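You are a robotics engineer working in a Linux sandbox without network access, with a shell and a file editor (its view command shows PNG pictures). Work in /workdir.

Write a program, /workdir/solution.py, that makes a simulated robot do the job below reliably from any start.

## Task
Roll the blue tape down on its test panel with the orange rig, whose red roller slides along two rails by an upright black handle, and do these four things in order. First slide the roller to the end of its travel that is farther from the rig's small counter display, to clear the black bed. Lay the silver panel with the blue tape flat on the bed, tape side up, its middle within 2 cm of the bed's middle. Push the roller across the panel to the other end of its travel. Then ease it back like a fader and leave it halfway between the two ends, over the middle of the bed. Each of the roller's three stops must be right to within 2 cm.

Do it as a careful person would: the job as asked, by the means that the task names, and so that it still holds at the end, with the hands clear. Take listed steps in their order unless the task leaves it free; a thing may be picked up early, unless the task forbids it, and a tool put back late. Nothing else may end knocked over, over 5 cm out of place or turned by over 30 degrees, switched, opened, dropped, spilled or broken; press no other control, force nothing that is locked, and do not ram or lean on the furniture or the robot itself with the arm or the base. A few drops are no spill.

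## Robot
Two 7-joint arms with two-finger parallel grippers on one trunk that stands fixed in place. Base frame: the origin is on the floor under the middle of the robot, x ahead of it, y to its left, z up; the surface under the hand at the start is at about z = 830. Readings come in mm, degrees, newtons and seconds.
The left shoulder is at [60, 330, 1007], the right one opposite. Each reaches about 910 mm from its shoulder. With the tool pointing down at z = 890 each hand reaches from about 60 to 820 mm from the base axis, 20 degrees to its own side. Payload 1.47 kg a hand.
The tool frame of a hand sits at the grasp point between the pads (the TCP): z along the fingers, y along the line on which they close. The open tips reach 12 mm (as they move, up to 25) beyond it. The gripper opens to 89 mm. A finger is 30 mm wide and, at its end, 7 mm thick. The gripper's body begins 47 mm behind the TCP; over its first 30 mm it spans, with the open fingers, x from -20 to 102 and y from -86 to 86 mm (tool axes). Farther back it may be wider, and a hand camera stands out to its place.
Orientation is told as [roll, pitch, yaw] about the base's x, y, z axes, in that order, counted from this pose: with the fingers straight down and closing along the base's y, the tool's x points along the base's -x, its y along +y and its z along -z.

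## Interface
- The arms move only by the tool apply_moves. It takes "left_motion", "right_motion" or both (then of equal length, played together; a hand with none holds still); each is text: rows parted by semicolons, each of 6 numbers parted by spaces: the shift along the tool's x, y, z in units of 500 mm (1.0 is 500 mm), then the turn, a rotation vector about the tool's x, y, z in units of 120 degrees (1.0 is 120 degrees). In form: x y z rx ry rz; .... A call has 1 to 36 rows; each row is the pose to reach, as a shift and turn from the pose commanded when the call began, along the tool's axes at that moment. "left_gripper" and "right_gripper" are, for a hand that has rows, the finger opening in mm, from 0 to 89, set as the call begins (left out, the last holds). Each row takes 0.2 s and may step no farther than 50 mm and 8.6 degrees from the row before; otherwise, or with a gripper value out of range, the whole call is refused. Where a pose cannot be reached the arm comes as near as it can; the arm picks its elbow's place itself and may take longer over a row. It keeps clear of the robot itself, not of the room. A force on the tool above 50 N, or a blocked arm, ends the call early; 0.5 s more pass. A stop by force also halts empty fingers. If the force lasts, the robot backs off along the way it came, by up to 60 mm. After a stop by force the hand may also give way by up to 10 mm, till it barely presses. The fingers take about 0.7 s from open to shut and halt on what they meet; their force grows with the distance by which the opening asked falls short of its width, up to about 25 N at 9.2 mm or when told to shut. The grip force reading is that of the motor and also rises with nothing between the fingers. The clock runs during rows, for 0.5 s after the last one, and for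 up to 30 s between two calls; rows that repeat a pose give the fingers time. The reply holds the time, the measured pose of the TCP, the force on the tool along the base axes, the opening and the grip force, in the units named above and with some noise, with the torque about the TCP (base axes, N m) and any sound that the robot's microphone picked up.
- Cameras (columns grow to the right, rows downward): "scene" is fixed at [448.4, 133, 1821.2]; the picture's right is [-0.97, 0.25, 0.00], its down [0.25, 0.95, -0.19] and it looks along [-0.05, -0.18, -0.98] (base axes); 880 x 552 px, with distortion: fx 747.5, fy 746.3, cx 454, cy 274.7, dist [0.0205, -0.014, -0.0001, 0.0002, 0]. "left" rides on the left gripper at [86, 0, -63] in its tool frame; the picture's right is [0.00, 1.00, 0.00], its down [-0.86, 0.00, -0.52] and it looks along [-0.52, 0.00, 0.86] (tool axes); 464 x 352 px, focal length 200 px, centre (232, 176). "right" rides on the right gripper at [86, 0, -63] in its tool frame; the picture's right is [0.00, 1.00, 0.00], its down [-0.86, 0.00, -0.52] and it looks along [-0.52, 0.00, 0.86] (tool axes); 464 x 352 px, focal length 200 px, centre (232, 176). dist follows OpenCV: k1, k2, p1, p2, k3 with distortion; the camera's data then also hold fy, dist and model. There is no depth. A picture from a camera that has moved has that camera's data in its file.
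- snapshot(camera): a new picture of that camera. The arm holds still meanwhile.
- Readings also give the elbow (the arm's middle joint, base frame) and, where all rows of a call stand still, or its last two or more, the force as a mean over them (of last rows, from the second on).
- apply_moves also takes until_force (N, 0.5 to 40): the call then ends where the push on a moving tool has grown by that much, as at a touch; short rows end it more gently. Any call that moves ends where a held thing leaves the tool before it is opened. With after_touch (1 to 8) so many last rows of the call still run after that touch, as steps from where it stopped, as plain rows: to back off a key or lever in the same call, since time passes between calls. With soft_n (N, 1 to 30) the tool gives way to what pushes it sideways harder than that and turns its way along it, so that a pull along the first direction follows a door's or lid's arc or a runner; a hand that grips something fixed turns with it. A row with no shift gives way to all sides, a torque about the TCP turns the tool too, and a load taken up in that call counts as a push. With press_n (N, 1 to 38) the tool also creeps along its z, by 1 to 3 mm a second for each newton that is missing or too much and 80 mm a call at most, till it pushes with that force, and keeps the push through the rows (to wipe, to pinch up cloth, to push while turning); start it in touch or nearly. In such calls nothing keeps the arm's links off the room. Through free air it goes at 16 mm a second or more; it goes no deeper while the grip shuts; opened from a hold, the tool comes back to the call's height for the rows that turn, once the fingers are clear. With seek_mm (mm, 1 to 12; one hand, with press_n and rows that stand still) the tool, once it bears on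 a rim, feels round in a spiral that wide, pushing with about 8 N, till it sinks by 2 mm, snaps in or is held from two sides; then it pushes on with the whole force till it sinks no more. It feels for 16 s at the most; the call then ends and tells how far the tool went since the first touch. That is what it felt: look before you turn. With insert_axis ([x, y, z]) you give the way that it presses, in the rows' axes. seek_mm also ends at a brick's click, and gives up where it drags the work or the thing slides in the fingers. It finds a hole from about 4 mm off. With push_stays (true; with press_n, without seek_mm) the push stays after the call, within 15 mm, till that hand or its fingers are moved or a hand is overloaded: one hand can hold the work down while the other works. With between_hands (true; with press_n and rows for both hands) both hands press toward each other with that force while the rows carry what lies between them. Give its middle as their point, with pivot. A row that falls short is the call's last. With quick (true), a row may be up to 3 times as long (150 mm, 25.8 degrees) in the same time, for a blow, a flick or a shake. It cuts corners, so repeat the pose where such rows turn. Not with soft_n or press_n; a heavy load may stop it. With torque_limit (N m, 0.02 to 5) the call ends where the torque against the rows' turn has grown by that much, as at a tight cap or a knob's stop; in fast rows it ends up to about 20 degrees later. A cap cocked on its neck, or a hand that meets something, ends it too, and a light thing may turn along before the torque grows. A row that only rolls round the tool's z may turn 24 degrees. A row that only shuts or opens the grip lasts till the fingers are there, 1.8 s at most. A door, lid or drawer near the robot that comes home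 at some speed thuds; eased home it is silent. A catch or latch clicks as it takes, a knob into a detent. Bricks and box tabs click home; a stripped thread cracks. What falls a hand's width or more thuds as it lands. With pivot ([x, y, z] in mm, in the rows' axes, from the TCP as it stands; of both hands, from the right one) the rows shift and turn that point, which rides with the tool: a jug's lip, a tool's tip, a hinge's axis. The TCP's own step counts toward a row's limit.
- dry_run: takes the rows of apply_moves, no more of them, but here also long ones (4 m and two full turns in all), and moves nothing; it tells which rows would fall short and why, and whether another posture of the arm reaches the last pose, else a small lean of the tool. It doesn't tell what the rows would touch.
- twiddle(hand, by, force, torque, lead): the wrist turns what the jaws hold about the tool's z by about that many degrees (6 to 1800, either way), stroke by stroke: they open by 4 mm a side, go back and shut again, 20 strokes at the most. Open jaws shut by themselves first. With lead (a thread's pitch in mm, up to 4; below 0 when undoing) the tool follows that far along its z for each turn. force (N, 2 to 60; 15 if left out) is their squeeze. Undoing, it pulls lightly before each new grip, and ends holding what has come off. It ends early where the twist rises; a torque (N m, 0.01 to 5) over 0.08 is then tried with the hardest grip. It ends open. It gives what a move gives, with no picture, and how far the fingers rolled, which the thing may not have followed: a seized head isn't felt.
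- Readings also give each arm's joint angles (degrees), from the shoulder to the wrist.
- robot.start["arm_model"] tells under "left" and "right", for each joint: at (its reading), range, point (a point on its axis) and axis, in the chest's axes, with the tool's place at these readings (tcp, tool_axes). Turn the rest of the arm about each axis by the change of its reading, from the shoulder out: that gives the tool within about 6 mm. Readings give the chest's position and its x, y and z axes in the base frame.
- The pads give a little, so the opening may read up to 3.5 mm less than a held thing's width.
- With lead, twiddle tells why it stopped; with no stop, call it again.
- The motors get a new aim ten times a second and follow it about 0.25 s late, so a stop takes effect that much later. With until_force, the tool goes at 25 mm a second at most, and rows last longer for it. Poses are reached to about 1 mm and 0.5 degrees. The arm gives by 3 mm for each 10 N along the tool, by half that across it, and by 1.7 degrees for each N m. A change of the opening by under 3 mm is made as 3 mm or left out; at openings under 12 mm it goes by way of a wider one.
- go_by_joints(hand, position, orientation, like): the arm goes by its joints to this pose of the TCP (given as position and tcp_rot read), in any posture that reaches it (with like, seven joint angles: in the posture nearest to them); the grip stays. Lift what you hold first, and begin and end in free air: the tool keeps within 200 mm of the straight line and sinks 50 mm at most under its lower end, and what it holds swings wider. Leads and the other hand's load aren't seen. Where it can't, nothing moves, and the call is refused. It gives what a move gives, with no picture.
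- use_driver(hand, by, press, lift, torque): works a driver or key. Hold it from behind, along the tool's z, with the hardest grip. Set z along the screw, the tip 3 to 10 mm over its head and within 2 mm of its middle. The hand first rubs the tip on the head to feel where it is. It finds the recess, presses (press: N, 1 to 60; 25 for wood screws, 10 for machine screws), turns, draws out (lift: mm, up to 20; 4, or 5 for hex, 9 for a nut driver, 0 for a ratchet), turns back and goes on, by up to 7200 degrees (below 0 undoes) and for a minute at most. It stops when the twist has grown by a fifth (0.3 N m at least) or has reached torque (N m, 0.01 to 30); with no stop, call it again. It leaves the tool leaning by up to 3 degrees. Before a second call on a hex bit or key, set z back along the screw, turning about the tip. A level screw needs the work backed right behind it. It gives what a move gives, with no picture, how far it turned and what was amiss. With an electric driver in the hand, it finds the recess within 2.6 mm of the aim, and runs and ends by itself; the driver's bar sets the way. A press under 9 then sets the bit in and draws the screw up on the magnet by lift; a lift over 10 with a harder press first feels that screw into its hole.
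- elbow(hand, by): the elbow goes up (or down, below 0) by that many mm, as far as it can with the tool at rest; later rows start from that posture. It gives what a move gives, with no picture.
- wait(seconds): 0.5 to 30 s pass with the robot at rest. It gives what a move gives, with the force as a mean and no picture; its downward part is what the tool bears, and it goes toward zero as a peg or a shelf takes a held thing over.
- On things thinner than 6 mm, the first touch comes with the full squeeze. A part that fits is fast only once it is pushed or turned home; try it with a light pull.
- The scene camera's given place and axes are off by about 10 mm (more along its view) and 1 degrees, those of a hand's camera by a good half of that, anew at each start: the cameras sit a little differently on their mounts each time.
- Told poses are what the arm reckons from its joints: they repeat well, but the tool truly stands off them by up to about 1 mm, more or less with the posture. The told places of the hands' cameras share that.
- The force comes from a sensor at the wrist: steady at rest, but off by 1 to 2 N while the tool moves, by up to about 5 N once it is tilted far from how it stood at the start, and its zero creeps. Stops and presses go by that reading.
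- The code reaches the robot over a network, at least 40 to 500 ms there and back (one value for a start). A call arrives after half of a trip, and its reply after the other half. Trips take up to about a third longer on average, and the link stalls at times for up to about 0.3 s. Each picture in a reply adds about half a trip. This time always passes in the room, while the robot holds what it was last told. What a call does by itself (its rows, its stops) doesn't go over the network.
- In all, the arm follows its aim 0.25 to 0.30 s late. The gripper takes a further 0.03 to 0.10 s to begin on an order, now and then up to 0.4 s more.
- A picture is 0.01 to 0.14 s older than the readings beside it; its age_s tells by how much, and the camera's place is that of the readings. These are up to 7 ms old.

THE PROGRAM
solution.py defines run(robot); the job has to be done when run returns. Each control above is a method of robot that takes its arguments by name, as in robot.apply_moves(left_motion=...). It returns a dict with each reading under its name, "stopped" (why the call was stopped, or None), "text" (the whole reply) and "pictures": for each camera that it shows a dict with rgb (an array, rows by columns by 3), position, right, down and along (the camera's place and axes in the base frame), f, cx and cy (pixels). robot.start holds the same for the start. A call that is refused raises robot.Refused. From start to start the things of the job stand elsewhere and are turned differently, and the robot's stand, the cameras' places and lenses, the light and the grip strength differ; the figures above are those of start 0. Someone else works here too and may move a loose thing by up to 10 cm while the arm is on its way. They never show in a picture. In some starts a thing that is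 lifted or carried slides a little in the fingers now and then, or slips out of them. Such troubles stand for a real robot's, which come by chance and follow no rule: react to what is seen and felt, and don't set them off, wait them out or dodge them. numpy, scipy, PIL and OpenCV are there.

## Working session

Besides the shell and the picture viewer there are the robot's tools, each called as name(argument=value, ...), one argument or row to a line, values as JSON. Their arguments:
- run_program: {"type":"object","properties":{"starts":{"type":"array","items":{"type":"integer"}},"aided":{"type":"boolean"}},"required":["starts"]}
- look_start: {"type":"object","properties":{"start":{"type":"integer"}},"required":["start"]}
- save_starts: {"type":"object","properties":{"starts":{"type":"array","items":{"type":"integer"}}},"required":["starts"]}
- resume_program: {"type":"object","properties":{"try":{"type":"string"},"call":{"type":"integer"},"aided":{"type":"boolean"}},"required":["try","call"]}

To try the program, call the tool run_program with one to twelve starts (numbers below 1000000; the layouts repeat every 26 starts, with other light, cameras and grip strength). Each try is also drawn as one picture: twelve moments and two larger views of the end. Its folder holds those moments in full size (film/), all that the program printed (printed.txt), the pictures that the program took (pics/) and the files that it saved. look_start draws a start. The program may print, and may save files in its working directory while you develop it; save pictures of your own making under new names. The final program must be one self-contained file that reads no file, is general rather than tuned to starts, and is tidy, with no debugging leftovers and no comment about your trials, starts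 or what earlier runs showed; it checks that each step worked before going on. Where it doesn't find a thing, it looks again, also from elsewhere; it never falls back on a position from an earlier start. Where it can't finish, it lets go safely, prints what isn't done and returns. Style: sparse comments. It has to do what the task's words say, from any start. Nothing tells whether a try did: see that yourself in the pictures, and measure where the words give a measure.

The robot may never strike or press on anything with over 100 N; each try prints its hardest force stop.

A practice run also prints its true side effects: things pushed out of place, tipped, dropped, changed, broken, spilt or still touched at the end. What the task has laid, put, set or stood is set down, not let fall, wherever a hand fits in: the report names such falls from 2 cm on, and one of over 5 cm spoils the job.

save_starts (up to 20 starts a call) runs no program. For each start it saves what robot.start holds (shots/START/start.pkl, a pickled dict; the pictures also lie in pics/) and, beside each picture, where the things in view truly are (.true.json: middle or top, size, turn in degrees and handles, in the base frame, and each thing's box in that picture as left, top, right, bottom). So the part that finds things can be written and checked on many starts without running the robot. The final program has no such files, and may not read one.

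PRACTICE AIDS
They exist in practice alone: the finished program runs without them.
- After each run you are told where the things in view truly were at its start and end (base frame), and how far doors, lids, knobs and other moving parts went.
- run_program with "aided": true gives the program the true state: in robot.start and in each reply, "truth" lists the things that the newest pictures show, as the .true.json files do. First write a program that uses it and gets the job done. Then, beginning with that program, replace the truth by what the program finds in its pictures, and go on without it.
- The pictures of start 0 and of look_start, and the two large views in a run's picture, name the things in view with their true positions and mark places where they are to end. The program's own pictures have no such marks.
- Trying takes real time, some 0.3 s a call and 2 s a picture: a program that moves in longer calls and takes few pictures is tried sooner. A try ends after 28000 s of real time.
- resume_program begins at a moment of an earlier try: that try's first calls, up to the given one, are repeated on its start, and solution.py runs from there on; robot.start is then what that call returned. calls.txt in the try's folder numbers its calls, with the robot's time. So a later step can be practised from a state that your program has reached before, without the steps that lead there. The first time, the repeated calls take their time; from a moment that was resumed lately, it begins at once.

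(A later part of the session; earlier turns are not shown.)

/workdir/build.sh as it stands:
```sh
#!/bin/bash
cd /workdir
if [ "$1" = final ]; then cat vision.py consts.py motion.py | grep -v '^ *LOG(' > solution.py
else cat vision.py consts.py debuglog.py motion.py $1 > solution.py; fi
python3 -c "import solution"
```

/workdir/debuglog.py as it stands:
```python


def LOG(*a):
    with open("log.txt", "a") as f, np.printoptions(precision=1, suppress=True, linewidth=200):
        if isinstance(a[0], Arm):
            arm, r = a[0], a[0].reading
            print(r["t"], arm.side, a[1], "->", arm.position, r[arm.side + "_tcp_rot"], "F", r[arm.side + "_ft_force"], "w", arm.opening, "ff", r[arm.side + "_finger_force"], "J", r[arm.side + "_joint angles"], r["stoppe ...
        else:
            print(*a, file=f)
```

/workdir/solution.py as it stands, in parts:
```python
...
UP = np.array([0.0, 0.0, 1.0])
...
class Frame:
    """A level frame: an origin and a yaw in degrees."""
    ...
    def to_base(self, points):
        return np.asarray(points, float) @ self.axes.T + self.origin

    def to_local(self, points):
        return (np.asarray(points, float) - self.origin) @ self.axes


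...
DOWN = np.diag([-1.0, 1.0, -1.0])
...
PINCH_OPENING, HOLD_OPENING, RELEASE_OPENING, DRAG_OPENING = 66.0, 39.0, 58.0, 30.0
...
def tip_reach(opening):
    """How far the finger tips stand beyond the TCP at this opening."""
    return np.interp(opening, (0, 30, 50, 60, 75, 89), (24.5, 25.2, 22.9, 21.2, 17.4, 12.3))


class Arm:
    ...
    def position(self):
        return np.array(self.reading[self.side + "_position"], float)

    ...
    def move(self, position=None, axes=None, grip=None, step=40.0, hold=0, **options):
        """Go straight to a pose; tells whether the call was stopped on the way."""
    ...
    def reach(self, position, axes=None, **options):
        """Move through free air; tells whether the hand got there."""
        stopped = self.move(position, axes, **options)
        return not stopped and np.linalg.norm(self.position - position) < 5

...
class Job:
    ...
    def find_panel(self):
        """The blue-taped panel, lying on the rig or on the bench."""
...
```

```bash
cd /workdir && cat vision.py
```

```text
"""Roll the blue tape down on its test panel.

The right hand works the roller by its handle and the left hand lays the panel.
Both find the rig and the tape with their own cameras and check each step by sight.
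"""
from contextlib import suppress

import cv2
import numpy as np
from scipy.ndimage import gaussian_filter1d, map_coordinates
from scipy.optimize import least_squares
from scipy.spatial.transform import Rotation

TABLE_Z = 830.0
UP = np.array([0.0, 0.0, 1.0])

# The rig, in mm from the middle of its bed: x toward the rails, y along them, z up.
BED_Z = TABLE_Z + 25.0
BED_HALF = (39.6, 169.0)
PLATE_X = (-57.0, 85.0)
PLATE_HALF_Y = 215.0
COUNTER_Y = 143.0
HALF_TRAVEL = 120.0
ROLLER_RADIUS, ROLLER_HALF_WIDTH = 42.0, 22.5
HANDLE_X, HANDLE_Z, HANDLE_WIDTH = 60.0, 180.0, 28.0
BENCH_X, BENCH_Y = (-230.0, 300.0), (-300.0, 700.0)

PANEL_WIDTH, PANEL_THICKNESS = 50.0, 3.0
TAPE_LENGTH, TAPE_WIDTH = 120.0, 24.0


def turn(axis, degrees):
    return Rotation.from_euler(axis, degrees, degrees=True).as_matrix()


def grid(*ranges):
    return np.stack(np.meshgrid(*ranges, indexing="ij"), -1).astype(float)


def over_plate(points):
    x, y = points[..., 0], points[..., 1]
    return (x > PLATE_X[0]) & (x < PLATE_X[1]) & (abs(y) < PLATE_HALF_Y)


class Frame:
    """A level frame: an origin and a yaw in degrees."""

    def __init__(self, origin, yaw):
        self.origin = np.array(origin, float)
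        self.yaw = float(yaw)
        self.axes = turn("z", yaw)

    def to_base(self, points):
        return np.asarray(points, float) @ self.axes.T + self.origin

    def to_local(self, points):
        return (np.asarray(points, float) - self.origin) @ self.axes


class Camera:
    """A camera's colour cast and the error of its mount (shift in mm, turn in degrees)."""

    def __init__(self, picture):
        pixels = picture["rgb"].reshape(-1, 3) + 1.0
        self.cast = np.median(pixels / pixels.mean(1, keepdims=True), 0)
        self.mount = np.zeros(6)


class View:
    """One picture with its colour masks and its geometry."""

    def __init__(self, camera, picture):
        self.camera = camera
        self.position = np.array(picture["position"], float)
        self.axes = np.column_stack([picture[k] for k in ("right", "down", "along")])
        self.focal = np.array([picture["f"], picture.get("fy", picture["f"])])
        self.centre = np.array([picture["cx"], picture["cy"]]) - 0.5
        self.radial = picture.get("dist", (0.0, 0.0))[:2]
        rgb = (picture["rgb"] / camera.cast / 255).astype(np.float32)
        self.warmth = rgb[..., 0] - rgb[..., 2]
        hsv = cv2.cvtColor(cv2.GaussianBlur(rgb, (0, 0), 0.7), cv2.COLOR_RGB2HSV)
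        hue, saturation, self.value = cv2.split(hsv)
        lit = self.value > 0.1
        self.orange = lit & (saturation > 0.45) & (hue > 19) & (hue < 42)
        self.red = lit & (saturation > 0.4) & ((hue < 15) | (hue > 350))
        self.blue = lit & (saturation > 0.28) & (hue > 195) & (hue < 232)
        self.pale_blue = lit & (saturation > 0.12) & (hue > 200) & (hue < 228)

    def pose(self):
        mount = self.camera.mount
        tilt = Rotation.from_rotvec(mount[3:], degrees=True).as_matrix()
        return self.position + self.axes @ mount[:3], self.axes @ tilt

    def lens(self, xy):
        r2 = (xy ** 2).sum(-1, keepdims=True).clip(max=2.0)
        return 1 + self.radial[0] * r2 + self.radial[1] * r2 ** 2

    def project(self, points):
        position, axes = self.pose()
        local = (points - position) @ axes
        xy = local[..., :2] / np.maximum(local[..., 2:], 1e-3)
        return xy * self.lens(xy) * self.focal + self.centre

    def sample(self, image, points):
        pixels = np.moveaxis(self.project(points)[..., ::-1], -1, 0)
        return map_coordinates(image.astype(np.float32), pixels, order=1)

    def on_level(self, pixels, z):
        position, axes = self.pose()
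        xy = (pixels - self.centre) / self.focal
        rays = np.c_[xy / self.lens(xy), np.ones(len(xy))] @ axes.T
        return position + rays * (position[2] - z) / np.maximum(-rays[:, 2:], 1e-3)


def spot_rig(view):
    """Rough pose of the orange plate with the black bed in it, or None."""
    cell = 5.0
    plane = grid(np.arange(100, 1000, cell), np.arange(-800, 800, cell), [BED_Z])[:, :, 0]
    orange = view.sample(view.orange, plane)
    span = np.arange(-52, 53) * cell
    best, rig = 0.55, None
    for yaw in range(-45, 46, 3):
        local = grid(span, span, [0])[:, :, 0] @ turn("z", yaw)
        bed = (abs(local[..., :2]) < BED_HALF).all(-1)
        plate = over_plate(local) & ~bed
        kernel = (plate / plate.sum() - bed / bed.sum()).astype(np.float32)
        score = cv2.filter2D(orange, -1, kernel, borderType=cv2.BORDER_CONSTANT)
        peak = np.unravel_index(score.argmax(), score.shape)
        if score[peak] > best:
            best, rig = score[peak], Frame(plane[peak], yaw)
    return rig


def bed_outline():
    """Points on the bed's edges and their outward normals."""
    points, normals = [], []
    for sign in (-1, 1):
        for y in np.linspace(-1, 1, 41) * (BED_HALF[1] - 8):
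            points.append((sign * BED_HALF[0], y, 0))
            normals.append((sign, 0, 0))
        for x in np.linspace(-1, 1, 15) * (BED_HALF[0] - 8):
            points.append((x, sign * BED_HALF[1], 0))
            normals.append((0, sign, 0))
    return np.array(points, float), np.array(normals, float)


def bed_edges(view, rig, reach):
    """Where black turns to orange near the expected outline: points, pixels, pixel normals."""
    points, normals = bed_outline()
    step, margin = 0.5, 14
    offsets = np.arange(-reach - margin * step, reach + margin * step + step, step)
    lines = rig.to_base(points[:, None] + normals[:, None] * offsets[:, None])
    warmth, orange = view.sample(view.warmth, lines), view.sample(view.orange, lines)
    value = view.sample(view.value, lines)
    slope = gaussian_filter1d(warmth, 2.0, axis=1, order=1).clip(0)
    peak = slope[:, margin:-margin].argmax(1) + margin
    rows = np.arange(len(points))
    inner, outer = (rows, peak - margin), (rows, peak + margin)
    good = ((orange[outer] > 0.9) & (warmth[inner] < 0.25 * warmth[outer])
            & (value[inner] > 0) & (value[inner] < 0.6 * value[outer]))
    near = abs(np.arange(len(offsets)) - peak[:, None]) <= margin
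    weight = (slope - 0.3 * slope[rows, peak][:, None]).clip(0) * near + 1e-9
    found = points + normals * (weight @ offsets / weight.sum(1))[:, None]
    pixels = view.project(rig.to_base(found))
    along = view.project(rig.to_base(found + np.cross(UP, normals))) - pixels
    across = along[:, ::-1] * (1, -1) / (np.linalg.norm(along, axis=1, keepdims=True) + 1e-9)
    return points[good], pixels[good], across[good]


def fit_rig(views, rig):
    """Fit the rig's pose and the cameras' mounts to the bed's edges.

    Returns the pose and, for each view, how many edge points agree with it.
    """
    cameras = list(dict.fromkeys(view.camera for view in views))
    spread = np.tile([6.0, 6.0, 10.0, 0.6, 0.6, 0.6], len(cameras))

    def unpack(x):
        for camera, mount in zip(cameras, x[3:].reshape(-1, 6)):
            camera.mount = mount.copy()
        return Frame((x[0], x[1], BED_Z), x[2])

    def misses(x, edges):
        frame = unpack(x)
        return [((view.project(frame.to_base(points)) - pixels) * across).sum(1)
                for view, (points, pixels, across) in zip(views, edges)]

    def residuals(x, edges, scale):
        miss = np.concatenate(misses(x, edges))
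        return np.r_[np.sign(miss) * np.sqrt(np.log1p((miss / scale) ** 2)), x[3:] / spread]

    x = np.concatenate([rig.origin[:2], [rig.yaw]] + [camera.mount for camera in cameras])
    for reach, scale in ((25, 4.0), (12, 1.5), (5, 0.6), (3, 0.5)):
        edges = [bed_edges(view, unpack(x), reach) for view in views]
        x = least_squares(residuals, x, args=(edges, scale), x_scale="jac", max_nfev=30).x
    return unpack(x), [int((abs(miss) < 1.0).sum()) for miss in misses(x, edges)]


def find_counter(view, rig):
    """The end (+1 or -1) at which the counter hides the plate's orange side, or None."""
    patch = grid([PLATE_X[0]], np.linspace(-25, 25, 11), [-16, -12, -8]).reshape(-1, 3)
    orange = {end: view.sample(view.orange, rig.to_base(patch + (0, end * COUNTER_Y, 0))).mean()
              for end in (-1, 1)}
    end = min(orange, key=orange.get)
    return end if orange[end] < 0.15 and orange[-end] > 0.4 else None


def find_roller(view, rig):
    """The roller's place along the rails: where its outline holds the most red, or None."""
    angles = np.radians(np.arange(0, 360, 10))
    rims = np.array([(x, ROLLER_RADIUS * np.sin(a), ROLLER_RADIUS * (1 + np.cos(a)))
                     for x in (-ROLLER_HALF_WIDTH, ROLLER_HALF_WIDTH) for a in angles])
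    places = np.arange(-HALF_TRAVEL - 15, HALF_TRAVEL + 16)
    counts, areas = [], []
    for y in places:
        hull = cv2.convexHull(view.project(rig.to_base(rims + (0, y, 0))).astype(np.float32))
        outline = np.zeros(view.red.shape, np.uint8)
        cv2.fillConvexPoly(outline, (hull * 16).clip(-1e6, 1e6).astype(np.int32), 1, shift=4)
        counts.append(view.red[outline > 0].sum())
        areas.append(cv2.contourArea(hull))
    counts = np.array(counts)
    if counts.max() < 0.25 * areas[counts.argmax()]:
        return None
    return places[counts >= 0.97 * counts.max()].mean()


def tape_frame(points):
    """The pose of a strip of tape, y along it, if these points make up one."""
    middle, (width, length), yaw = cv2.minAreaRect(points[:, :2].astype(np.float32))
    if width > length:
        width, length, yaw = length, width, yaw + 90
    if abs(length - TAPE_LENGTH) > 12 or abs(width - TAPE_WIDTH) > 9:
        return None
    return Frame((*middle, points[0, 2]), (yaw + 90) % 180 - 90)


def find_tapes(view, z):
    """All strips of blue tape that lie at height z; failing those, strips paled by glare."""
    for mask in (view.blue, view.pale_blue):
        _, labels = cv2.connectedComponents(mask.astype(np.uint8))
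        seeds = np.bincount(labels[view.blue & mask], minlength=1)
        strips = [tape_frame(view.on_level(np.argwhere(labels == label)[:, ::-1], z))
                  for label in np.flatnonzero(seeds > 12)]
        if any(strips):
            return list(filter(None, strips))
    return []


def tape_lies_at(view, pose, slack):
    """Whether blue shows within slack of a tape at this pose and not beyond; part may be hidden."""
    spots = grid(np.arange(-40, 41, 2), np.arange(-100, 101, 2), [0]).reshape(-1, 3)
    blue = view.sample(view.blue, pose.to_base(spots))
    inside = (abs(spots[:, :2]) < np.array([TAPE_WIDTH, TAPE_LENGTH]) / 2 + slack).all(1)
    return blue[inside].sum() > 40 and blue[~inside].sum() < 0.05 * blue[inside].sum()


def follow_tape(view, pose, reach):
    """The tape's pose anew if it is still within reach of this one, or None."""
    for strip in find_tapes(view, pose.origin[2]):
        if np.linalg.norm(strip.origin - pose.origin) < reach:
            return strip
    return pose if tape_lies_at(view, pose, 5) else None
```

```bash
cd /workdir && for d in runs/015_*; do echo -n "$d calls $(wc -l < $d/calls.txt) slips $(grep -c 'held thing left' $d/log.txt) ff: "; grep ' left ' $d/log.txt | grep -E ' w (4[5-9]|5[0-2])' | sed -E 's/.* ff ([0-9.]+).*/\1/' | sort -n | sed -n '1p;$p' | tr '\n' ' '; echo -n " right ff: ";  grep ' right ' $d/log.txt | grep -E ' w (2[3-9]|3[0-2])' | sed -E 's/.* ff ([0-9.]+).*/\1/' | sort -n | sed -n '1p;$p' | tr '\n' ' '; echo; done
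```

```text
runs/015_start221 calls 72 slips 0 ff: 27.7 28.5  right ff: 27.8 28.6 
runs/015_start227 calls 72 slips 0 ff: 27.2 28.2  right ff: 27.4 28.0 
runs/015_start230 calls 164 slips 6 ff: 2.1 28.6  right ff: 27.8 28.3 
runs/015_start231 calls 91 slips 2 ff: 27.6 28.4  right ff: 27.4 28.2 
runs/015_start233 calls 72 slips 0 ff: 27.5 28.3  right ff: 27.4 28.2 
runs/015_start234 calls 86 slips 1 ff: 0.4 24.5  right ff: 23.8 24.2 
runs/015_start235 calls 79 slips 0 ff: 27.5 28.5  right ff: 27.6 28.3 
runs/015_start236 calls 72 slips 0 ff: 27.4 28.4  right ff: 27.8 28.2 
runs/015_start238 calls 79 slips 0 ff: 27.4 28.0  right ff: 27.6 28.4 
runs/015_start240 calls 85 slips 1 ff: 20.3 21.3  right ff: 20.6 21.4 
runs/015_start243 calls 72 slips 0 ff: 22.6 23.5  right ff: 22.6 23.2 
runs/015_start246 calls 102 slips 2 ff: 27.4 28.4  right ff: 27.8 28.6 
```

```bash
cd /workdir && ./build.sh final && grep -n "LOG\|truth\|debug" solution.py; awk 'length > 100' solution.py; wc -l solution.py; python3 -m pyflakes solution.py 2>&1 | head
```

```text
637 solution.py
python3.13: No module named pyflakes
```

run_program(
  starts=[2002,2003,2004,2005,2006,2007,2008,2009,2010,2011,2012,2013],
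  aided=false,
)

```text
start 2002: the program ran to its end; ended at 132 s after 72 calls; force stops 0; side effects: none; picture: runs/016_start2002/film.png
truly, at the start (base frame, mm): roll-down rig handle middle [593.0, -180.0, 947.0], slid to 170.0 (shut 0.0, open 240.0); taped test panel middle [434.0, 169.0, 831.0], turned -89.0 degrees; roll-down rig bed top [530.0, -130.0, 855.0], turned -90.0 degrees; roll-down rig fork middle [530.0, -180.0, 937.0], slid to -0.0 (shut 0.0, open 12.0); roll-down rig roller middle [530.0, -180.0, 897.0], turned to -0.0 degrees (shut 0.0, open 360.0)
truly, at the end (base frame, mm): roll-down rig handle middle [593.0, -130.0, 947.0], slid to 119.5 (shut 0.0, open 240.0); taped test panel middle [531.0, -129.0, 856.0], turned -90.0 degrees; roll-down rig bed top [530.0, -130.0, 855.0], turned -90.0 degrees; roll-down rig fork middle [530.0, -130.0, 938.0], slid to 1.0 (shut 0.0, open 12.0); roll-down rig roller middle [530.0, -130.0, 898.0], turned to 111.2 degrees (shut 0.0, open 360.0); taped test panel middle [543.0, 500.0, 831.0], turned -90.0 degrees
truly, parts that move: roll-down rig handle slides from 0 (shut) to 240 (open) mm: 170 at the start, -0 to 240 on the way, 119.5 at the end; roll-down rig fork slides from 0 (shut) to 12 (open) mm: -0 at the start, -0 to 1 on the way, 1 at the end; roll-down rig roller turns from 0 (shut) to 360 (open) degrees: -0 at the start, -0 to 214.1 on the way, 111.2 at the end; second goods-in bench drawer slides from 0 (shut) to 360 (open) mm: 0 at the start, 0 to 0 on the way, 0 at the end; first goods-in bench drawer slides from 0 (shut) to 360 (open) mm: 0 at the start, 0 to 0 on the way, 0 at the end

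start 2003: the program ran to its end; ended at 130 s after 72 calls; force stops 0; side effects: none; picture: runs/016_start2003/film.png
truly, at the start (base frame, mm): roll-down rig handle middle [543.0, -130.0, 947.0], slid to 170.0 (shut 0.0, open 240.0); taped test panel middle [396.0, 232.0, 831.0], turned -89.0 degrees; roll-down rig bed top [480.0, -80.0, 855.0], turned -90.0 degrees; roll-down rig fork middle [480.0, -130.0, 937.0], slid to -0.0 (shut 0.0, open 12.0); roll-down rig roller middle [480.0, -130.0, 897.0], turned to -0.0 degrees (shut 0.0, open 360.0)
truly, at the end (base frame, mm): roll-down rig handle middle [543.0, -79.0, 947.0], slid to 119.1 (shut 0.0, open 240.0); taped test panel middle [480.0, -79.0, 856.0], turned -90.0 degrees; roll-down rig bed top [480.0, -80.0, 855.0], turned -90.0 degrees; roll-down rig fork middle [480.0, -79.0, 938.0], slid to 1.0 (shut 0.0, open 12.0); roll-down rig roller middle [480.0, -79.0, 898.0], turned to 107.8 degrees (shut 0.0, open 360.0)
truly, parts that move: roll-down rig handle slides from 0 (shut) to 240 (open) mm: 170 at the start, -0 to 240 on the way, 119.1 at the end; roll-down rig fork slides from 0 (shut) to 12 (open) mm: -0 at the start, -0 to 1 on the way, 1 at the end; roll-down rig roller turns from 0 (shut) to 360 (open) degrees: -0 at the start, -0 to 210.9 on the way, 107.8 at the end; second goods-in bench drawer slides from 0 (shut) to 360 (open) mm: 0 at the start, 0 to 0 on the way, 0 at the end; first goods-in bench drawer slides from 0 (shut) to 360 (open) mm: 0 at the start, 0 to 0 on the way, 0 at the end

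start 2004: the program ran to its end; ended at 136 s after 72 calls; force stops 0; side effects: none; picture: runs/016_start2004/film.png
truly, at the start (base frame, mm): roll-down rig handle middle [593.0, -180.0, 947.0], slid to 170.0 (shut 0.0, open 240.0); taped test panel middle [389.0, 183.0, 831.0], turned -89.0 degrees; roll-down rig bed top [530.0, -130.0, 855.0], turned -90.0 degrees; roll-down rig fork middle [530.0, -180.0, 937.0], slid to -0.0 (shut 0.0, open 12.0); roll-down rig roller middle [530.0, -180.0, 897.0], turned to -0.0 degrees (shut 0.0, open 360.0)
truly, at the end (base frame, mm): roll-down rig handle middle [593.0, -130.0, 947.0], slid to 119.8 (shut 0.0, open 240.0); taped test panel middle [530.0, -132.0, 856.0], turned -90.0 degrees; roll-down rig bed top [530.0, -130.0, 855.0], turned -90.0 degrees; roll-down rig fork middle [530.0, -130.0, 938.0], slid to 1.0 (shut 0.0, open 12.0); roll-down rig roller middle [530.0, -130.0, 898.0], turned to 105.4 degrees (shut 0.0, open 360.0)
truly, parts that move: roll-down rig handle slides from 0 (shut) to 240 (open) mm: 170 at the start, -0 to 240 on the way, 119.8 at the end; roll-down rig fork slides from 0 (shut) to 12 (open) mm: -0 at the start, -0 to 1 on the way, 1 at the end; roll-down rig roller turns from 0 (shut) to 360 (open) degrees: -0 at the start, -0 to 211.3 on the way, 105.4 at the end; second goods-in bench drawer slides from 0 (shut) to 360 (open) mm: 0 at the start, 0 to 0 on the way, 0 at the end; first goods-in bench drawer slides from 0 (shut) to 360 (open) mm: 0 at the start, 0 to 0 on the way, 0 at the end; bench vice jaw slides from 0 (shut) to 80 (open) mm: 0 at the start, 0 to 0 on the way, 0 at the end

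start 2005: the program ran to its end; ended at 129 s after 72 calls; force stops 0; side effects: none; picture: runs/016_start2005/film.png
truly, at the start (base frame, mm): roll-down rig handle middle [593.0, -180.0, 947.0], slid to 170.0 (shut 0.0, open 240.0); taped test panel middle [492.0, 253.0, 831.0], turned -89.0 degrees; roll-down rig bed top [530.0, -130.0, 855.0], turned -90.0 degrees; roll-down rig fork middle [530.0, -180.0, 937.0], slid to -0.0 (shut 0.0, open 12.0); roll-down rig roller middle [530.0, -180.0, 897.0], turned to -0.0 degrees (shut 0.0, open 360.0)
truly, at the end (base frame, mm): roll-down rig handle middle [593.0, -129.0, 947.0], slid to 118.9 (shut 0.0, open 240.0); taped test panel middle [531.0, -130.0, 856.0], turned -90.0 degrees; roll-down rig bed top [530.0, -130.0, 855.0], turned -90.0 degrees; roll-down rig fork middle [530.0, -129.0, 938.0], slid to 1.0 (shut 0.0, open 12.0); roll-down rig roller middle [530.0, -129.0, 898.0], turned to 108.5 degrees (shut 0.0, open 360.0); taped test panel middle [530.0, 500.0, 831.0], turned -90.0 degrees
truly, parts that move: roll-down rig handle slides from 0 (shut) to 240 (open) mm: 170 at the start, -0 to 240 on the way, 118.9 at the end; roll-down rig fork slides from 0 (shut) to 12 (open) mm: -0 at the start, -0 to 1 on the way, 1 at the end; roll-down rig roller turns from 0 (shut) to 360 (open) degrees: -0 at the start, -0 to 213.5 on the way, 108.5 at the end; bench vice jaw slides from 0 (shut) to 80 (open) mm: 0 at the start, 0 to 0 on the way, 0 at the end; second goods-in bench drawer slides from 0 (shut) to 360 (open) mm: 0 at the start, 0 to 0 on the way, 0 at the end; first goods-in bench drawer slides from 0 (shut) to 360 (open) mm: 0 at the start, 0 to 0 on the way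, 0 at the end

start 2006: the program ran to its end; ended at 183 s after 112 calls; force stops 0; side effects: none; picture: runs/016_start2006/film.png
truly, at the start (base frame, mm): roll-down rig handle middle [693.0, -180.0, 947.0], slid to 170.0 (shut 0.0, open 240.0); taped test panel middle [610.0, 212.0, 831.0], turned -89.0 degrees; roll-down rig bed top [630.0, -130.0, 855.0], turned -90.0 degrees; roll-down rig fork middle [630.0, -180.0, 937.0], slid to -0.0 (shut 0.0, open 12.0); roll-down rig roller middle [630.0, -180.0, 897.0], turned to -0.0 degrees (shut 0.0, open 360.0)
truly, at the end (base frame, mm): roll-down rig handle middle [693.0, -128.0, 947.0], slid to 118.0 (shut 0.0, open 240.0); taped test panel middle [630.0, -130.0, 856.0], turned -90.0 degrees; roll-down rig bed top [630.0, -130.0, 855.0], turned -90.0 degrees
truly, parts that move: roll-down rig handle slides from 0 (shut) to 240 (open) mm: 170 at the start, -0 to 240 on the way, 118 at the end; roll-down rig fork slides from 0 (shut) to 12 (open) mm: -0 at the start, -0 to 1 on the way, 1 at the end; roll-down rig roller turns from 0 (shut) to 360 (open) degrees: -0 at the start, -0 to 214.1 on the way, 108.5 at the end; second goods-in bench drawer slides from 0 (shut) to 360 (open) mm: 0 at the start, 0 to 0 on the way, 0 at the end; bench vice jaw slides from 0 (shut) to 80 (open) mm: 0 at the start, 0 to 0 on the way, 0 at the end

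start 2007: the program ran to its end; ended at 147 s after 72 calls; force stops 0; side effects: none; picture: runs/016_start2007/film.png
truly, at the start (base frame, mm): roll-down rig handle middle [593.0, -230.0, 947.0], slid to 170.0 (shut 0.0, open 240.0); taped test panel middle [436.0, 119.0, 831.0], turned -89.0 degrees; roll-down rig bed top [530.0, -180.0, 855.0], turned -90.0 degrees; roll-down rig fork middle [530.0, -230.0, 937.0], slid to -0.0 (shut 0.0, open 12.0); roll-down rig roller middle [530.0, -230.0, 897.0], turned to -0.0 degrees (shut 0.0, open 360.0)
truly, at the end (base frame, mm): roll-down rig handle middle [593.0, -180.0, 947.0], slid to 119.6 (shut 0.0, open 240.0); taped test panel middle [529.0, -179.0, 856.0], turned -90.0 degrees; roll-down rig bed top [530.0, -180.0, 855.0], turned -90.0 degrees; roll-down rig fork middle [530.0, -180.0, 938.0], slid to 1.1 (shut 0.0, open 12.0); roll-down rig roller middle [530.0, -180.0, 898.0], turned to 113.0 degrees (shut 0.0, open 360.0); taped test panel middle [577.0, 450.0, 831.0], turned -90.0 degrees
truly, parts that move: roll-down rig handle slides from 0 (shut) to 240 (open) mm: 170 at the start, -0 to 240 on the way, 119.6 at the end; roll-down rig fork slides from 0 (shut) to 12 (open) mm: -0 at the start, -0 to 1.1 on the way, 1.1 at the end; roll-down rig roller turns from 0 (shut) to 360 (open) degrees: -0 at the start, -0 to 214.4 on the way, 113 at the end; second goods-in bench drawer slides from 0 (shut) to 360 (open) mm: 0 at the start, 0 to 0 on the way, 0 at the end

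start 2008: the program ran to its end; ended at 239 s after 141 calls; force stops 0; side effects: none; picture: runs/016_start2008/film.png
truly, at the start (base frame, mm): roll-down rig handle middle [593.0, -180.0, 947.0], slid to 170.0 (shut 0.0, open 240.0); taped test panel middle [445.0, 133.0, 831.0], turned -90.0 degrees; roll-down rig bed top [530.0, -130.0, 855.0], turned -90.0 degrees; roll-down rig fork middle [530.0, -180.0, 937.0], slid to -0.0 (shut 0.0, open 12.0); roll-down rig roller middle [530.0, -180.0, 897.0], turned to -0.0 degrees (shut 0.0, open 360.0)
truly, at the end (base frame, mm): roll-down rig handle middle [593.0, -10.0, 947.0], slid to -0.0 (shut 0.0, open 240.0); taped test panel middle [493.0, -131.0, 856.0], turned -89.0 degrees; roll-down rig bed top [530.0, -130.0, 855.0], turned -90.0 degrees; roll-down rig fork middle [530.0, -10.0, 937.0], slid to -0.0 (shut 0.0, open 12.0)
truly, parts that move: roll-down rig handle slides from 0 (shut) to 240 (open) mm: 170 at the start, -0 to 170 on the way, -0 at the end; roll-down rig fork slides from 0 (shut) to 12 (open) mm: -0 at the start, -0 to -0 on the way, -0 at the end; roll-down rig roller turns from 0 (shut) to 360 (open) degrees: -0 at the start, -0 to -0 on the way, -0 at the end; second goods-in bench drawer slides from 0 (shut) to 360 (open) mm: 0 at the start, 0 to 0 on the way, 0 at the end; first goods-in bench drawer slides from 0 (shut) to 360 (open) mm: 0 at the start, 0 to 0 on the way, 0 at the end
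Not done: lay the panel, roll across the panel, leave the roller halfway (the panel could not be laid on the bed)

start 2009: the program ran to its end; ended at 141 s after 72 calls; force stops 0; side effects: none; picture: runs/016_start2009/film.png
truly, at the start (base frame, mm): roll-down rig handle middle [543.0, -180.0, 947.0], slid to 170.0 (shut 0.0, open 240.0); taped test panel middle [399.0, 214.0, 831.0], turned -89.0 degrees; roll-down rig bed top [480.0, -130.0, 855.0], turned -90.0 degrees; roll-down rig fork middle [480.0, -180.0, 937.0], slid to -0.0 (shut 0.0, open 12.0); roll-down rig roller middle [480.0, -180.0, 897.0], turned to -0.0 degrees (shut 0.0, open 360.0)
truly, at the end (base frame, mm): roll-down rig handle middle [543.0, -130.0, 947.0], slid to 120.2 (shut 0.0, open 240.0); taped test panel middle [479.0, -131.0, 856.0], turned -90.0 degrees; roll-down rig bed top [480.0, -130.0, 855.0], turned -90.0 degrees; roll-down rig fork middle [480.0, -130.0, 938.0], slid to 1.0 (shut 0.0, open 12.0); roll-down rig roller middle [480.0, -130.0, 898.0], turned to 107.6 degrees (shut 0.0, open 360.0)
truly, parts that move: roll-down rig handle slides from 0 (shut) to 240 (open) mm: 170 at the start, -0 to 240 on the way, 120.2 at the end; roll-down rig fork slides from 0 (shut) to 12 (open) mm: -0 at the start, -0 to 1 on the way, 1 at the end; roll-down rig roller turns from 0 (shut) to 360 (open) degrees: -0 at the start, -0 to 210.9 on the way, 107.6 at the end; bench vice jaw slides from 0 (shut) to 80 (open) mm: 0 at the start, 0 to 0 on the way, 0 at the end

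start 2010: the program ran to its end; ended at 174 s after 87 calls; force stops 0; side effects: none; picture: runs/016_start2010/film.png
truly, at the start (base frame, mm): roll-down rig handle middle [593.0, -180.0, 947.0], slid to 170.0 (shut 0.0, open 240.0); taped test panel middle [415.0, 252.0, 831.0], turned -89.0 degrees; roll-down rig bed top [530.0, -130.0, 855.0], turned -90.0 degrees; roll-down rig fork middle [530.0, -180.0, 937.0], slid to -0.0 (shut 0.0, open 12.0); roll-down rig roller middle [530.0, -180.0, 897.0], turned to -0.0 degrees (shut 0.0, open 360.0)
truly, at the end (base frame, mm): roll-down rig handle middle [593.0, -128.0, 947.0], slid to 118.2 (shut 0.0, open 240.0); taped test panel middle [530.0, -130.0, 856.0], turned -90.0 degrees; roll-down rig bed top [530.0, -130.0, 855.0], turned -90.0 degrees; roll-down rig fork middle [530.0, -128.0, 938.0], slid to 1.0 (shut 0.0, open 12.0); roll-down rig roller middle [530.0, -128.0, 898.0], turned to 107.5 degrees (shut 0.0, open 360.0); taped test panel middle [529.0, 500.0, 831.0], turned -90.0 degrees
truly, parts that move: roll-down rig handle slides from 0 (shut) to 240 (open) mm: 170 at the start, -0 to 240 on the way, 118.2 at the end; roll-down rig fork slides from 0 (shut) to 12 (open) mm: -0 at the start, -0 to 1 on the way, 1 at the end; roll-down rig roller turns from 0 (shut) to 360 (open) degrees: -0 at the start, -0 to 212.7 on the way, 107.5 at the end; second goods-in bench drawer slides from 0 (shut) to 360 (open) mm: 0 at the start, 0 to 0 on the way, 0 at the end; bench vice screw bar turns from 0 (shut) to 200 (open) degrees: 0 at the start, 0 to 0 on the way, 0 at the end; bench vice jaw slides from 0 (shut) to 80 (open) mm: 0 at the start, 0 to 0 on the way, 0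 at the end

start 2011: the program ran to its end; ended at 135 s after 72 calls; force stops 0; side effects: none; picture: runs/016_start2011/film.png
truly, at the start (base frame, mm): roll-down rig handle middle [643.0, -130.0, 947.0], slid to 170.0 (shut 0.0, open 240.0); taped test panel middle [520.0, 224.0, 831.0], turned -89.0 degrees; roll-down rig bed top [580.0, -80.0, 855.0], turned -90.0 degrees; roll-down rig fork middle [580.0, -130.0, 937.0], slid to -0.0 (shut 0.0, open 12.0); roll-down rig roller middle [580.0, -130.0, 897.0], turned to -0.0 degrees (shut 0.0, open 360.0)
truly, at the end (base frame, mm): roll-down rig handle middle [643.0, -77.0, 947.0], slid to 117.2 (shut 0.0, open 240.0); taped test panel middle [581.0, -82.0, 856.0], turned -89.0 degrees; roll-down rig bed top [580.0, -80.0, 855.0], turned -90.0 degrees
truly, parts that move: roll-down rig handle slides from 0 (shut) to 240 (open) mm: 170 at the start, -0 to 240 on the way, 117.2 at the end; roll-down rig fork slides from 0 (shut) to 12 (open) mm: -0 at the start, -0 to 0.9 on the way, 0.9 at the end; roll-down rig roller turns from 0 (shut) to 360 (open) degrees: -0 at the start, -0 to 215.2 on the way, 106 at the end; second goods-in bench drawer slides from 0 (shut) to 360 (open) mm: 0 at the start, 0 to 0 on the way, 0 at the end

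start 2012: the program ran to its end; ended at 155 s after 79 calls; force stops 0; side effects: none; picture: runs/016_start2012/film.png
truly, at the start (base frame, mm): roll-down rig handle middle [543.0, -180.0, 947.0], slid to 170.0 (shut 0.0, open 240.0); taped test panel middle [391.0, 218.0, 831.0], turned -89.0 degrees; roll-down rig bed top [480.0, -130.0, 855.0], turned -90.0 degrees; roll-down rig fork middle [480.0, -180.0, 937.0], slid to -0.0 (shut 0.0, open 12.0); roll-down rig roller middle [480.0, -180.0, 897.0], turned to -0.0 degrees (shut 0.0, open 360.0)
truly, at the end (base frame, mm): roll-down rig handle middle [543.0, -131.0, 947.0], slid to 120.5 (shut 0.0, open 240.0); taped test panel middle [480.0, -130.0, 856.0], turned -90.0 degrees; roll-down rig bed top [480.0, -130.0, 855.0], turned -90.0 degrees; roll-down rig fork middle [480.0, -131.0, 938.0], slid to 1.0 (shut 0.0, open 12.0); roll-down rig roller middle [480.0, -131.0, 898.0], turned to 109.3 degrees (shut 0.0, open 360.0)
truly, parts that move: roll-down rig handle slides from 0 (shut) to 240 (open) mm: 170 at the start, -0 to 240 on the way, 120.5 at the end; roll-down rig fork slides from 0 (shut) to 12 (open) mm: -0 at the start, -0 to 1 on the way, 1 at the end; roll-down rig roller turns from 0 (shut) to 360 (open) degrees: -0 at the start, -0 to 210.8 on the way, 109.3 at the end; second goods-in bench drawer slides from 0 (shut) to 360 (open) mm: 0 at the start, 0 to 0 on the way, 0 at the end; bench vice jaw slides from 0 (shut) to 80 (open) mm: 0 at the start, 0 to 0 on the way, 0 at the end

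start 2013: the program ran to its end; ended at 160 s after 72 calls; force stops 0; side effects: none; picture: runs/016_start2013/film.png
truly, at the start (base frame, mm): roll-down rig handle middle [543.0, -130.0, 947.0], slid to 170.0 (shut 0.0, open 240.0); taped test panel middle [366.0, 258.0, 831.0], turned -89.0 degrees; roll-down rig bed top [480.0, -80.0, 855.0], turned -90.0 degrees; roll-down rig fork middle [480.0, -130.0, 937.0], slid to -0.0 (shut 0.0, open 12.0); roll-down rig roller middle [480.0, -130.0, 897.0], turned to -0.0 degrees (shut 0.0, open 360.0)
truly, at the end (base frame, mm): roll-down rig handle middle [543.0, -78.0, 947.0], slid to 117.5 (shut 0.0, open 240.0); taped test panel middle [480.0, -82.0, 856.0], turned -90.0 degrees; roll-down rig bed top [480.0, -80.0, 855.0], turned -90.0 degrees; roll-down rig fork middle [480.0, -78.0, 938.0], slid to 1.0 (shut 0.0, open 12.0); roll-down rig roller middle [480.0, -78.0, 898.0], turned to 103.8 degrees (shut 0.0, open 360.0)
truly, parts that move: roll-down rig handle slides from 0 (shut) to 240 (open) mm: 170 at the start, -0 to 240 on the way, 117.5 at the end; roll-down rig fork slides from 0 (shut) to 12 (open) mm: -0 at the start, -0 to 1 on the way, 1 at the end; roll-down rig roller turns from 0 (shut) to 360 (open) degrees: -0 at the start, -0 to 211.8 on the way, 103.8 at the end; second goods-in bench drawer slides from 0 (shut) to 360 (open) mm: 0 at the start, 0 to 0 on the way, 0 at the end; bench vice jaw slides from 0 (shut) to 80 (open) mm: 0 at the start, 0 to 0 on the way, 0 at the end; bench vice screw bar turns from 0 (shut) to 200 (open) degrees: 0 at the start, 0 to 0 on the way, 0 at the end
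```

View /workdir/runs/016_start2008/film.png

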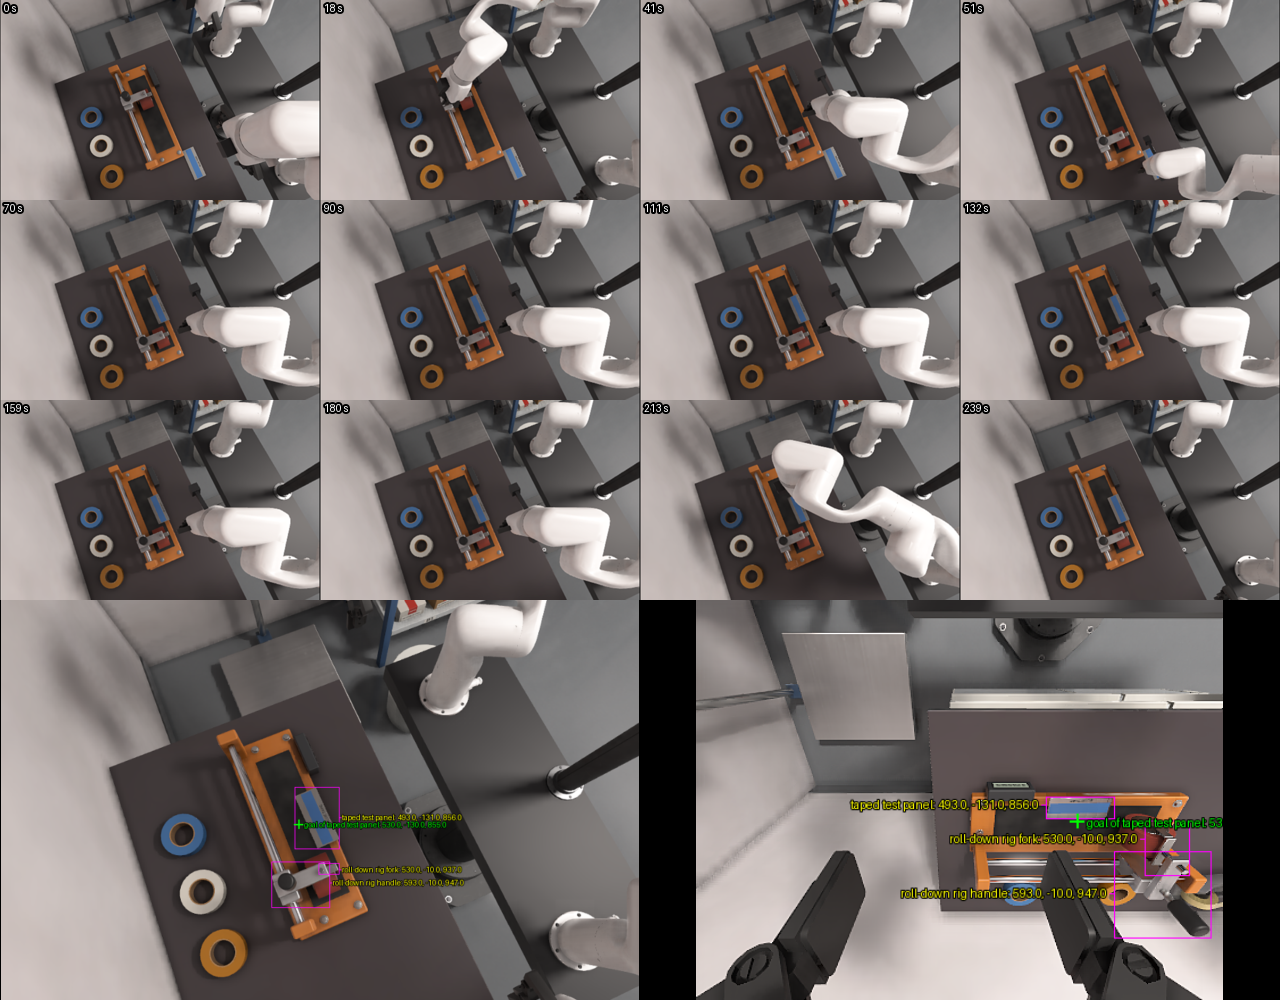

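```bash
cd /workdir && cut -c1-220 runs/016_start2008/calls.txt | sed -n '20,141p'; ls runs/016_start2008/pics | grep png | tr '\n' ' '
```

```text
20 36.9 s snapshot
21 40.7 s apply_moves
22 40.7 s snapshot
23 42.5 s apply_moves
24 42.6 s snapshot
25 44.5 s apply_moves
26 44.6 s snapshot
27 46.2 s apply_moves
28 46.2 s snapshot
29 51.5 s apply_moves
30 51.6 s snapshot
31 52.5 s apply_moves
32 53.9 s apply_moves
33 54.0 s snapshot
34 55.8 s apply_moves
35 57.0 s apply_moves
36 58.2 s apply_moves
37 61.6 s apply_moves
38 61.7 s snapshot
39 62.9 s apply_moves
40 65.0 s apply_moves
41 66.6 s apply_moves
42 67.8 s apply_moves
43 69.8 s apply_moves
44 69.8 s snapshot
45 72.8 s apply_moves
46 73.7 s apply_moves
47 76.6 s apply_moves
48 76.7 s snapshot
49 79.7 s apply_moves
50 80.5 s apply_moves
51 83.4 s apply_moves
52 83.5 s snapshot
53 86.6 s apply_moves
54 87.4 s apply_moves
55 90.3 s apply_moves
56 90.4 s snapshot
57 93.6 s apply_moves
58 94.6 s apply_moves
59 97.4 s apply_moves
60 97.5 s snapshot
61 100.5 s apply_moves
62 101.3 s apply_moves
63 104.2 s apply_moves
64 104.3 s snapshot
65 107.3 s apply_moves
66 108.1 s apply_moves
67 111.0 s apply_moves
68 111.1 s snapshot
69 114.1 s apply_moves
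70 115.1 s apply_moves
71 118.1 s apply_moves
72 118.1 s snapshot
73 121.2 s apply_moves
74 122.1 s apply_moves
75 124.9 s apply_moves
76 125.0 s snapshot
77 128.0 s apply_moves
78 129.0 s apply_moves
79 131.9 s apply_moves
80 132.0 s snapshot
81 135.0 s apply_moves
82 135.8 s apply_moves
83 138.6 s apply_moves
84 138.7 s snapshot
85 141.7 s apply_moves
86 142.5 s apply_moves
87 145.4 s apply_moves
88 145.5 s snapshot
89 148.5 s apply_moves
90 149.5 s apply_moves
91 152.3 s apply_moves
92 152.3 s snapshot
93 155.4 s apply_moves
94 156.2 s apply_moves
95 159.1 s apply_moves
96 159.2 s snapshot
97 162.2 s apply_moves
98 163.0 s apply_moves
99 166.0 s apply_moves
100 166.0 s snapshot
101 169.1 s apply_moves
102 169.8 s apply_moves
103 172.6 s apply_moves
104 172.7 s snapshot
105 176.7 s apply_moves
106 177.6 s apply_moves
107 180.5 s apply_moves
108 180.6 s snapshot
109 183.7 s apply_moves
110 185.3 s apply_moves
111 188.2 s apply_moves
112 188.3 s snapshot
113 191.3 s apply_moves
114 192.1 s apply_moves
115 194.9 s apply_moves
116 195.0 s snapshot
117 198.1 s apply_moves
118 198.9 s apply_moves
119 201.9 s apply_moves
120 201.9 s snapshot
121 204.9 s apply_moves
122 205.7 s apply_moves
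123 208.5 s apply_moves
124 208.6 s snapshot
125 211.8 s apply_moves
126 212.8 s apply_moves
127 215.6 s apply_moves
128 215.6 s snapshot
129 218.6 s apply_moves
130 219.4 s apply_moves
131 222.3 s apply_moves
132 222.4 s snapshot
133 225.6 s apply_moves
134 226.4 s apply_moves
135 229.2 s apply_moves
136 229.2 s snapshot
137 232.4 s apply_moves
138 233.3 s apply_moves
139 235.1 s apply_moves
140 235.9 s apply_moves
141 239.1 s apply_moves
000_left.png 000_right.png 000_scene.png 005_right.png 007_right.png 009_right.png 010_right.png 021_right.png 025_left.png 028_left.png 030_left.png 032_left.png 035_left.png 038_left.png 041_left.png 047_left.png 055_left.png 060_left.png 065_left.png 070_left.png 075_left.png 080_left.png 085_left.png 090_left.png 095_left.png 100_left.png 104_left.png 109_left.png 114_left.png 119_left.png 123_left.png 128_left.png 133_left.png 137_left.png 142_left.png 147_left.png 151_left.png 156_left.png 160_left.png 165_left.png 
```

```bash
cd /workdir && cat debuglog.py && cp solution.py my/final_v1.py && cat > harness_2008.py <<'EOF'


def run(robot):
    print(robot.start["text"])
    robot.start.setdefault("pictures", {})
    for side in ("left", "right"):
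        if side not in robot.start["pictures"]:
            robot.start["pictures"][side] = robot.snapshot(camera=side)["pictures"][side]
    job = Job(robot)
    job.rig = Frame((530, -130, 855), 0)
    job.clear_stop = 120
    panel = job.find_panel()
    arm, axes = job.left, panel.axes @ DOWN
    side = np.sign(job.rig.to_local(panel.origin)[1] - job.clear_stop)
    spot = np.array([0, 18 * side, tip_reach(DRAG_OPENING)])
    touch = panel.to_base(spot)
    print(touch)
    print(arm.reach(touch + 200 * UP, axes, grip=DRAG_OPENING))
    print(arm.reading["text"])
    arm.move(np.r_[arm.position[:2], touch[2] + 200])
    print(arm.reading["text"])
    arm.move(touch + 200 * UP, axes)
    print(arm.reading["text"])
EOF
./build.sh harness_2008.py
```

```text
def LOG(*a):
    with open("log.txt", "a") as f, np.printoptions(precision=1, suppress=True, linewidth=200):
        if isinstance(a[0], Arm):
            arm, r = a[0], a[0].reading
            print(r["t"], arm.side, a[1], "->", arm.position, r[arm.side + "_tcp_rot"], "F", r[arm.side + "_ft_force"], "w", arm.opening, "ff", r[arm.side + "_finger_force"], "J", r[arm.side + "_joint angles"], r["stopped"], [l for l in r["text"].split("\n") if "sound" in l or "hear" in l], file=f)
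        else:
            print(*a, file=f)
```

resume_program(
  try="runs/016_start2008",
  call=44,
)

```text
start 2008: the program ran to its end; ended at 75 s after 5 calls; force stops 0; side effects: none; picture: runs/017_start2008/film.png
truly, at the start (base frame, mm): roll-down rig handle middle [593.0, -180.0, 947.0], slid to 170.0 (shut 0.0, open 240.0); taped test panel middle [445.0, 133.0, 831.0], turned -90.0 degrees; roll-down rig bed top [530.0, -130.0, 855.0], turned -90.0 degrees; roll-down rig fork middle [530.0, -180.0, 937.0], slid to -0.0 (shut 0.0, open 12.0); roll-down rig roller middle [530.0, -180.0, 897.0], turned to -0.0 degrees (shut 0.0, open 360.0)
truly, at the end (base frame, mm): roll-down rig handle middle [593.0, -10.0, 947.0], slid to -0.0 (shut 0.0, open 240.0); taped test panel middle [493.0, -131.0, 856.0], turned -89.0 degrees; roll-down rig bed top [530.0, -130.0, 855.0], turned -90.0 degrees; roll-down rig fork middle [530.0, -10.0, 937.0], slid to -0.0 (shut 0.0, open 12.0); roll-down rig roller middle [530.0, -10.0, 897.0], turned to -0.0 degrees (shut 0.0, open 360.0); tape roll middle [770.0, -80.0, 842.0], turned -90.0 degrees; tape roll middle [770.0, -210.0, 842.0], turned -85.0 degrees; tape roll middle [770.0, 50.0, 842.0], turned -95.0 degrees; second goods-in bench drawer middle [490.0, -175.0, 659.0], slid to 0.0 (shut 0.0, open 360.0)
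truly, parts that move: roll-down rig handle slides from 0 (shut) to 240 (open) mm: 170 at the start, -0 to 170 on the way, -0 at the end; roll-down rig fork slides from 0 (shut) to 12 (open) mm: -0 at the start, -0 to -0 on the way, -0 at the end; roll-down rig roller turns from 0 (shut) to 360 (open) degrees: -0 at the start, -0 to -0 on the way, -0 at the end; second goods-in bench drawer slides from 0 (shut) to 360 (open) mm: 0 at the start, 0 to 0 on the way, 0 at the end; first goods-in bench drawer slides from 0 (shut) to 360 (open) mm: 0 at the start, 0 to 0 on the way, 0 at the end
93.6, -139.2, 1084.2]
left_tcp_rot: [-1.0, 1.1, 8.5]
left_ft_force: [0.3, 0.0, -0.1]
left_wrist_torque: [0.01, 0.05, -0.01]
left_grip_width: 29.6
left_finger_force: 0.0
left_joint angles: [43.3, 51.3, 16.6, 20.9, -12.1, 108.2, -121.5]
left_elbow: [239.0, 141.0, 1151.0]
left hand out of reach, approached as far as the arm can: row 12 (row 12: the arm is stretched; short by 17.0 mm and 7.0 degrees)
right_position: [330.2, -378.7, 1181.4]
right_tcp_rot: [0.0, 0.3, -0.1]
right_ft_force: [0.0, 0.2, 0.2]
right_wrist_torque: [-0.02, 0.01, 0.0]
right_grip_width: 88.8
right_finger_force: 0.0
right_joint angles: [62.3, -50.0, -33.2, 108.9, -27.1, 113.7, -152.0]
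right_elbow: [-5.9, -517.0, 1228.9]
left joints allow a turn about the tool's z of: [50.0, -300.0]
chest position: [0.0, -0.1, 1007.0]
chest axes: [[1.0, 0.0, 0.0], [0.0, 1.0, 0.0], [0.0, 0.0, 1.0]]
t: 73.9
left_position: [493.2, -138.9, 1083.9]
left_tcp_rot: [-0.9, 1.1, 8.6]
left_ft_force: [0.3, 0.3, -0.1]
left_wrist_torque: [-0.04, 0.05, 0.0]
left_grip_width: 29.6
left_finger_force: 0.1
left_joint angles: [42.3, 48.0, 15.9, 27.2, -10.8, 105.3, -121.2]
left_elbow: [236.0, 150.1, 1165.9]
right_position: [330.2, -378.7, 1181.4]
right_tcp_rot: [0.0, 0.3, -0.1]
right_ft_force: [0.1, 0.2, 0.2]
right_wrist_torque: [-0.02, 0.02, 0.01]
right_grip_width: 88.8
right_finger_force: 0.0
right_joint angles: [62.3, -50.0, -33.2, 108.9, -27.1, 113.7, -152.0]
right_elbow: [-5.9, -517.0, 1228.9]
left joints allow a turn about the tool's z of: [50.0, -300.0]
chest position: [0.1, -0.0, 1007.0]
chest axes: [[1.0, 0.0, -0.0001], [0.0, 1.0, 0.0], [0.0001, 0.0, 1.0]]
t: 74.7
left_position: [493.8, -140.1, 1084.1]
left_tcp_rot: [-1.1, 1.0, 8.1]
left_ft_force: [0.1, 0.2, 0.2]
left_wrist_torque: [-0.04, 0.01, 0.0]
left_grip_width: 29.6
left_finger_force: 0.1
left_joint angles: [42.9, 49.4, 15.4, 24.5, -10.7, 106.4, -121.9]
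left_elbow: [238.1, 145.9, 1159.1]
left hand out of reach, approached as far as the arm can: row 1 (row 1: the arm is stretched; short by 16.0 mm and 7.0 degrees)
right_position: [330.1, -378.6, 1181.5]
right_tcp_rot: [0.0, 0.3, -0.1]
right_ft_force: [0.0, 0.2, 0.3]
right_wrist_torque: [-0.02, 0.01, 0.0]
right_grip_width: 88.8
right_finger_force: 0.0
right_joint angles: [62.3, -50.0, -33.2, 108.9, -27.1, 113.7, -152.0]
right_elbow: [-5.9, -517.0, 1228.9]
left joints allow a turn about the tool's z of: [50.0, -300.0]
chest position: [0.0, -0.0, 1007.0]
chest axes: [[1.0, 0.0, 0.0], [0.0, 1.0, 0.0], [0.0, 0.0, 1.0]]
```

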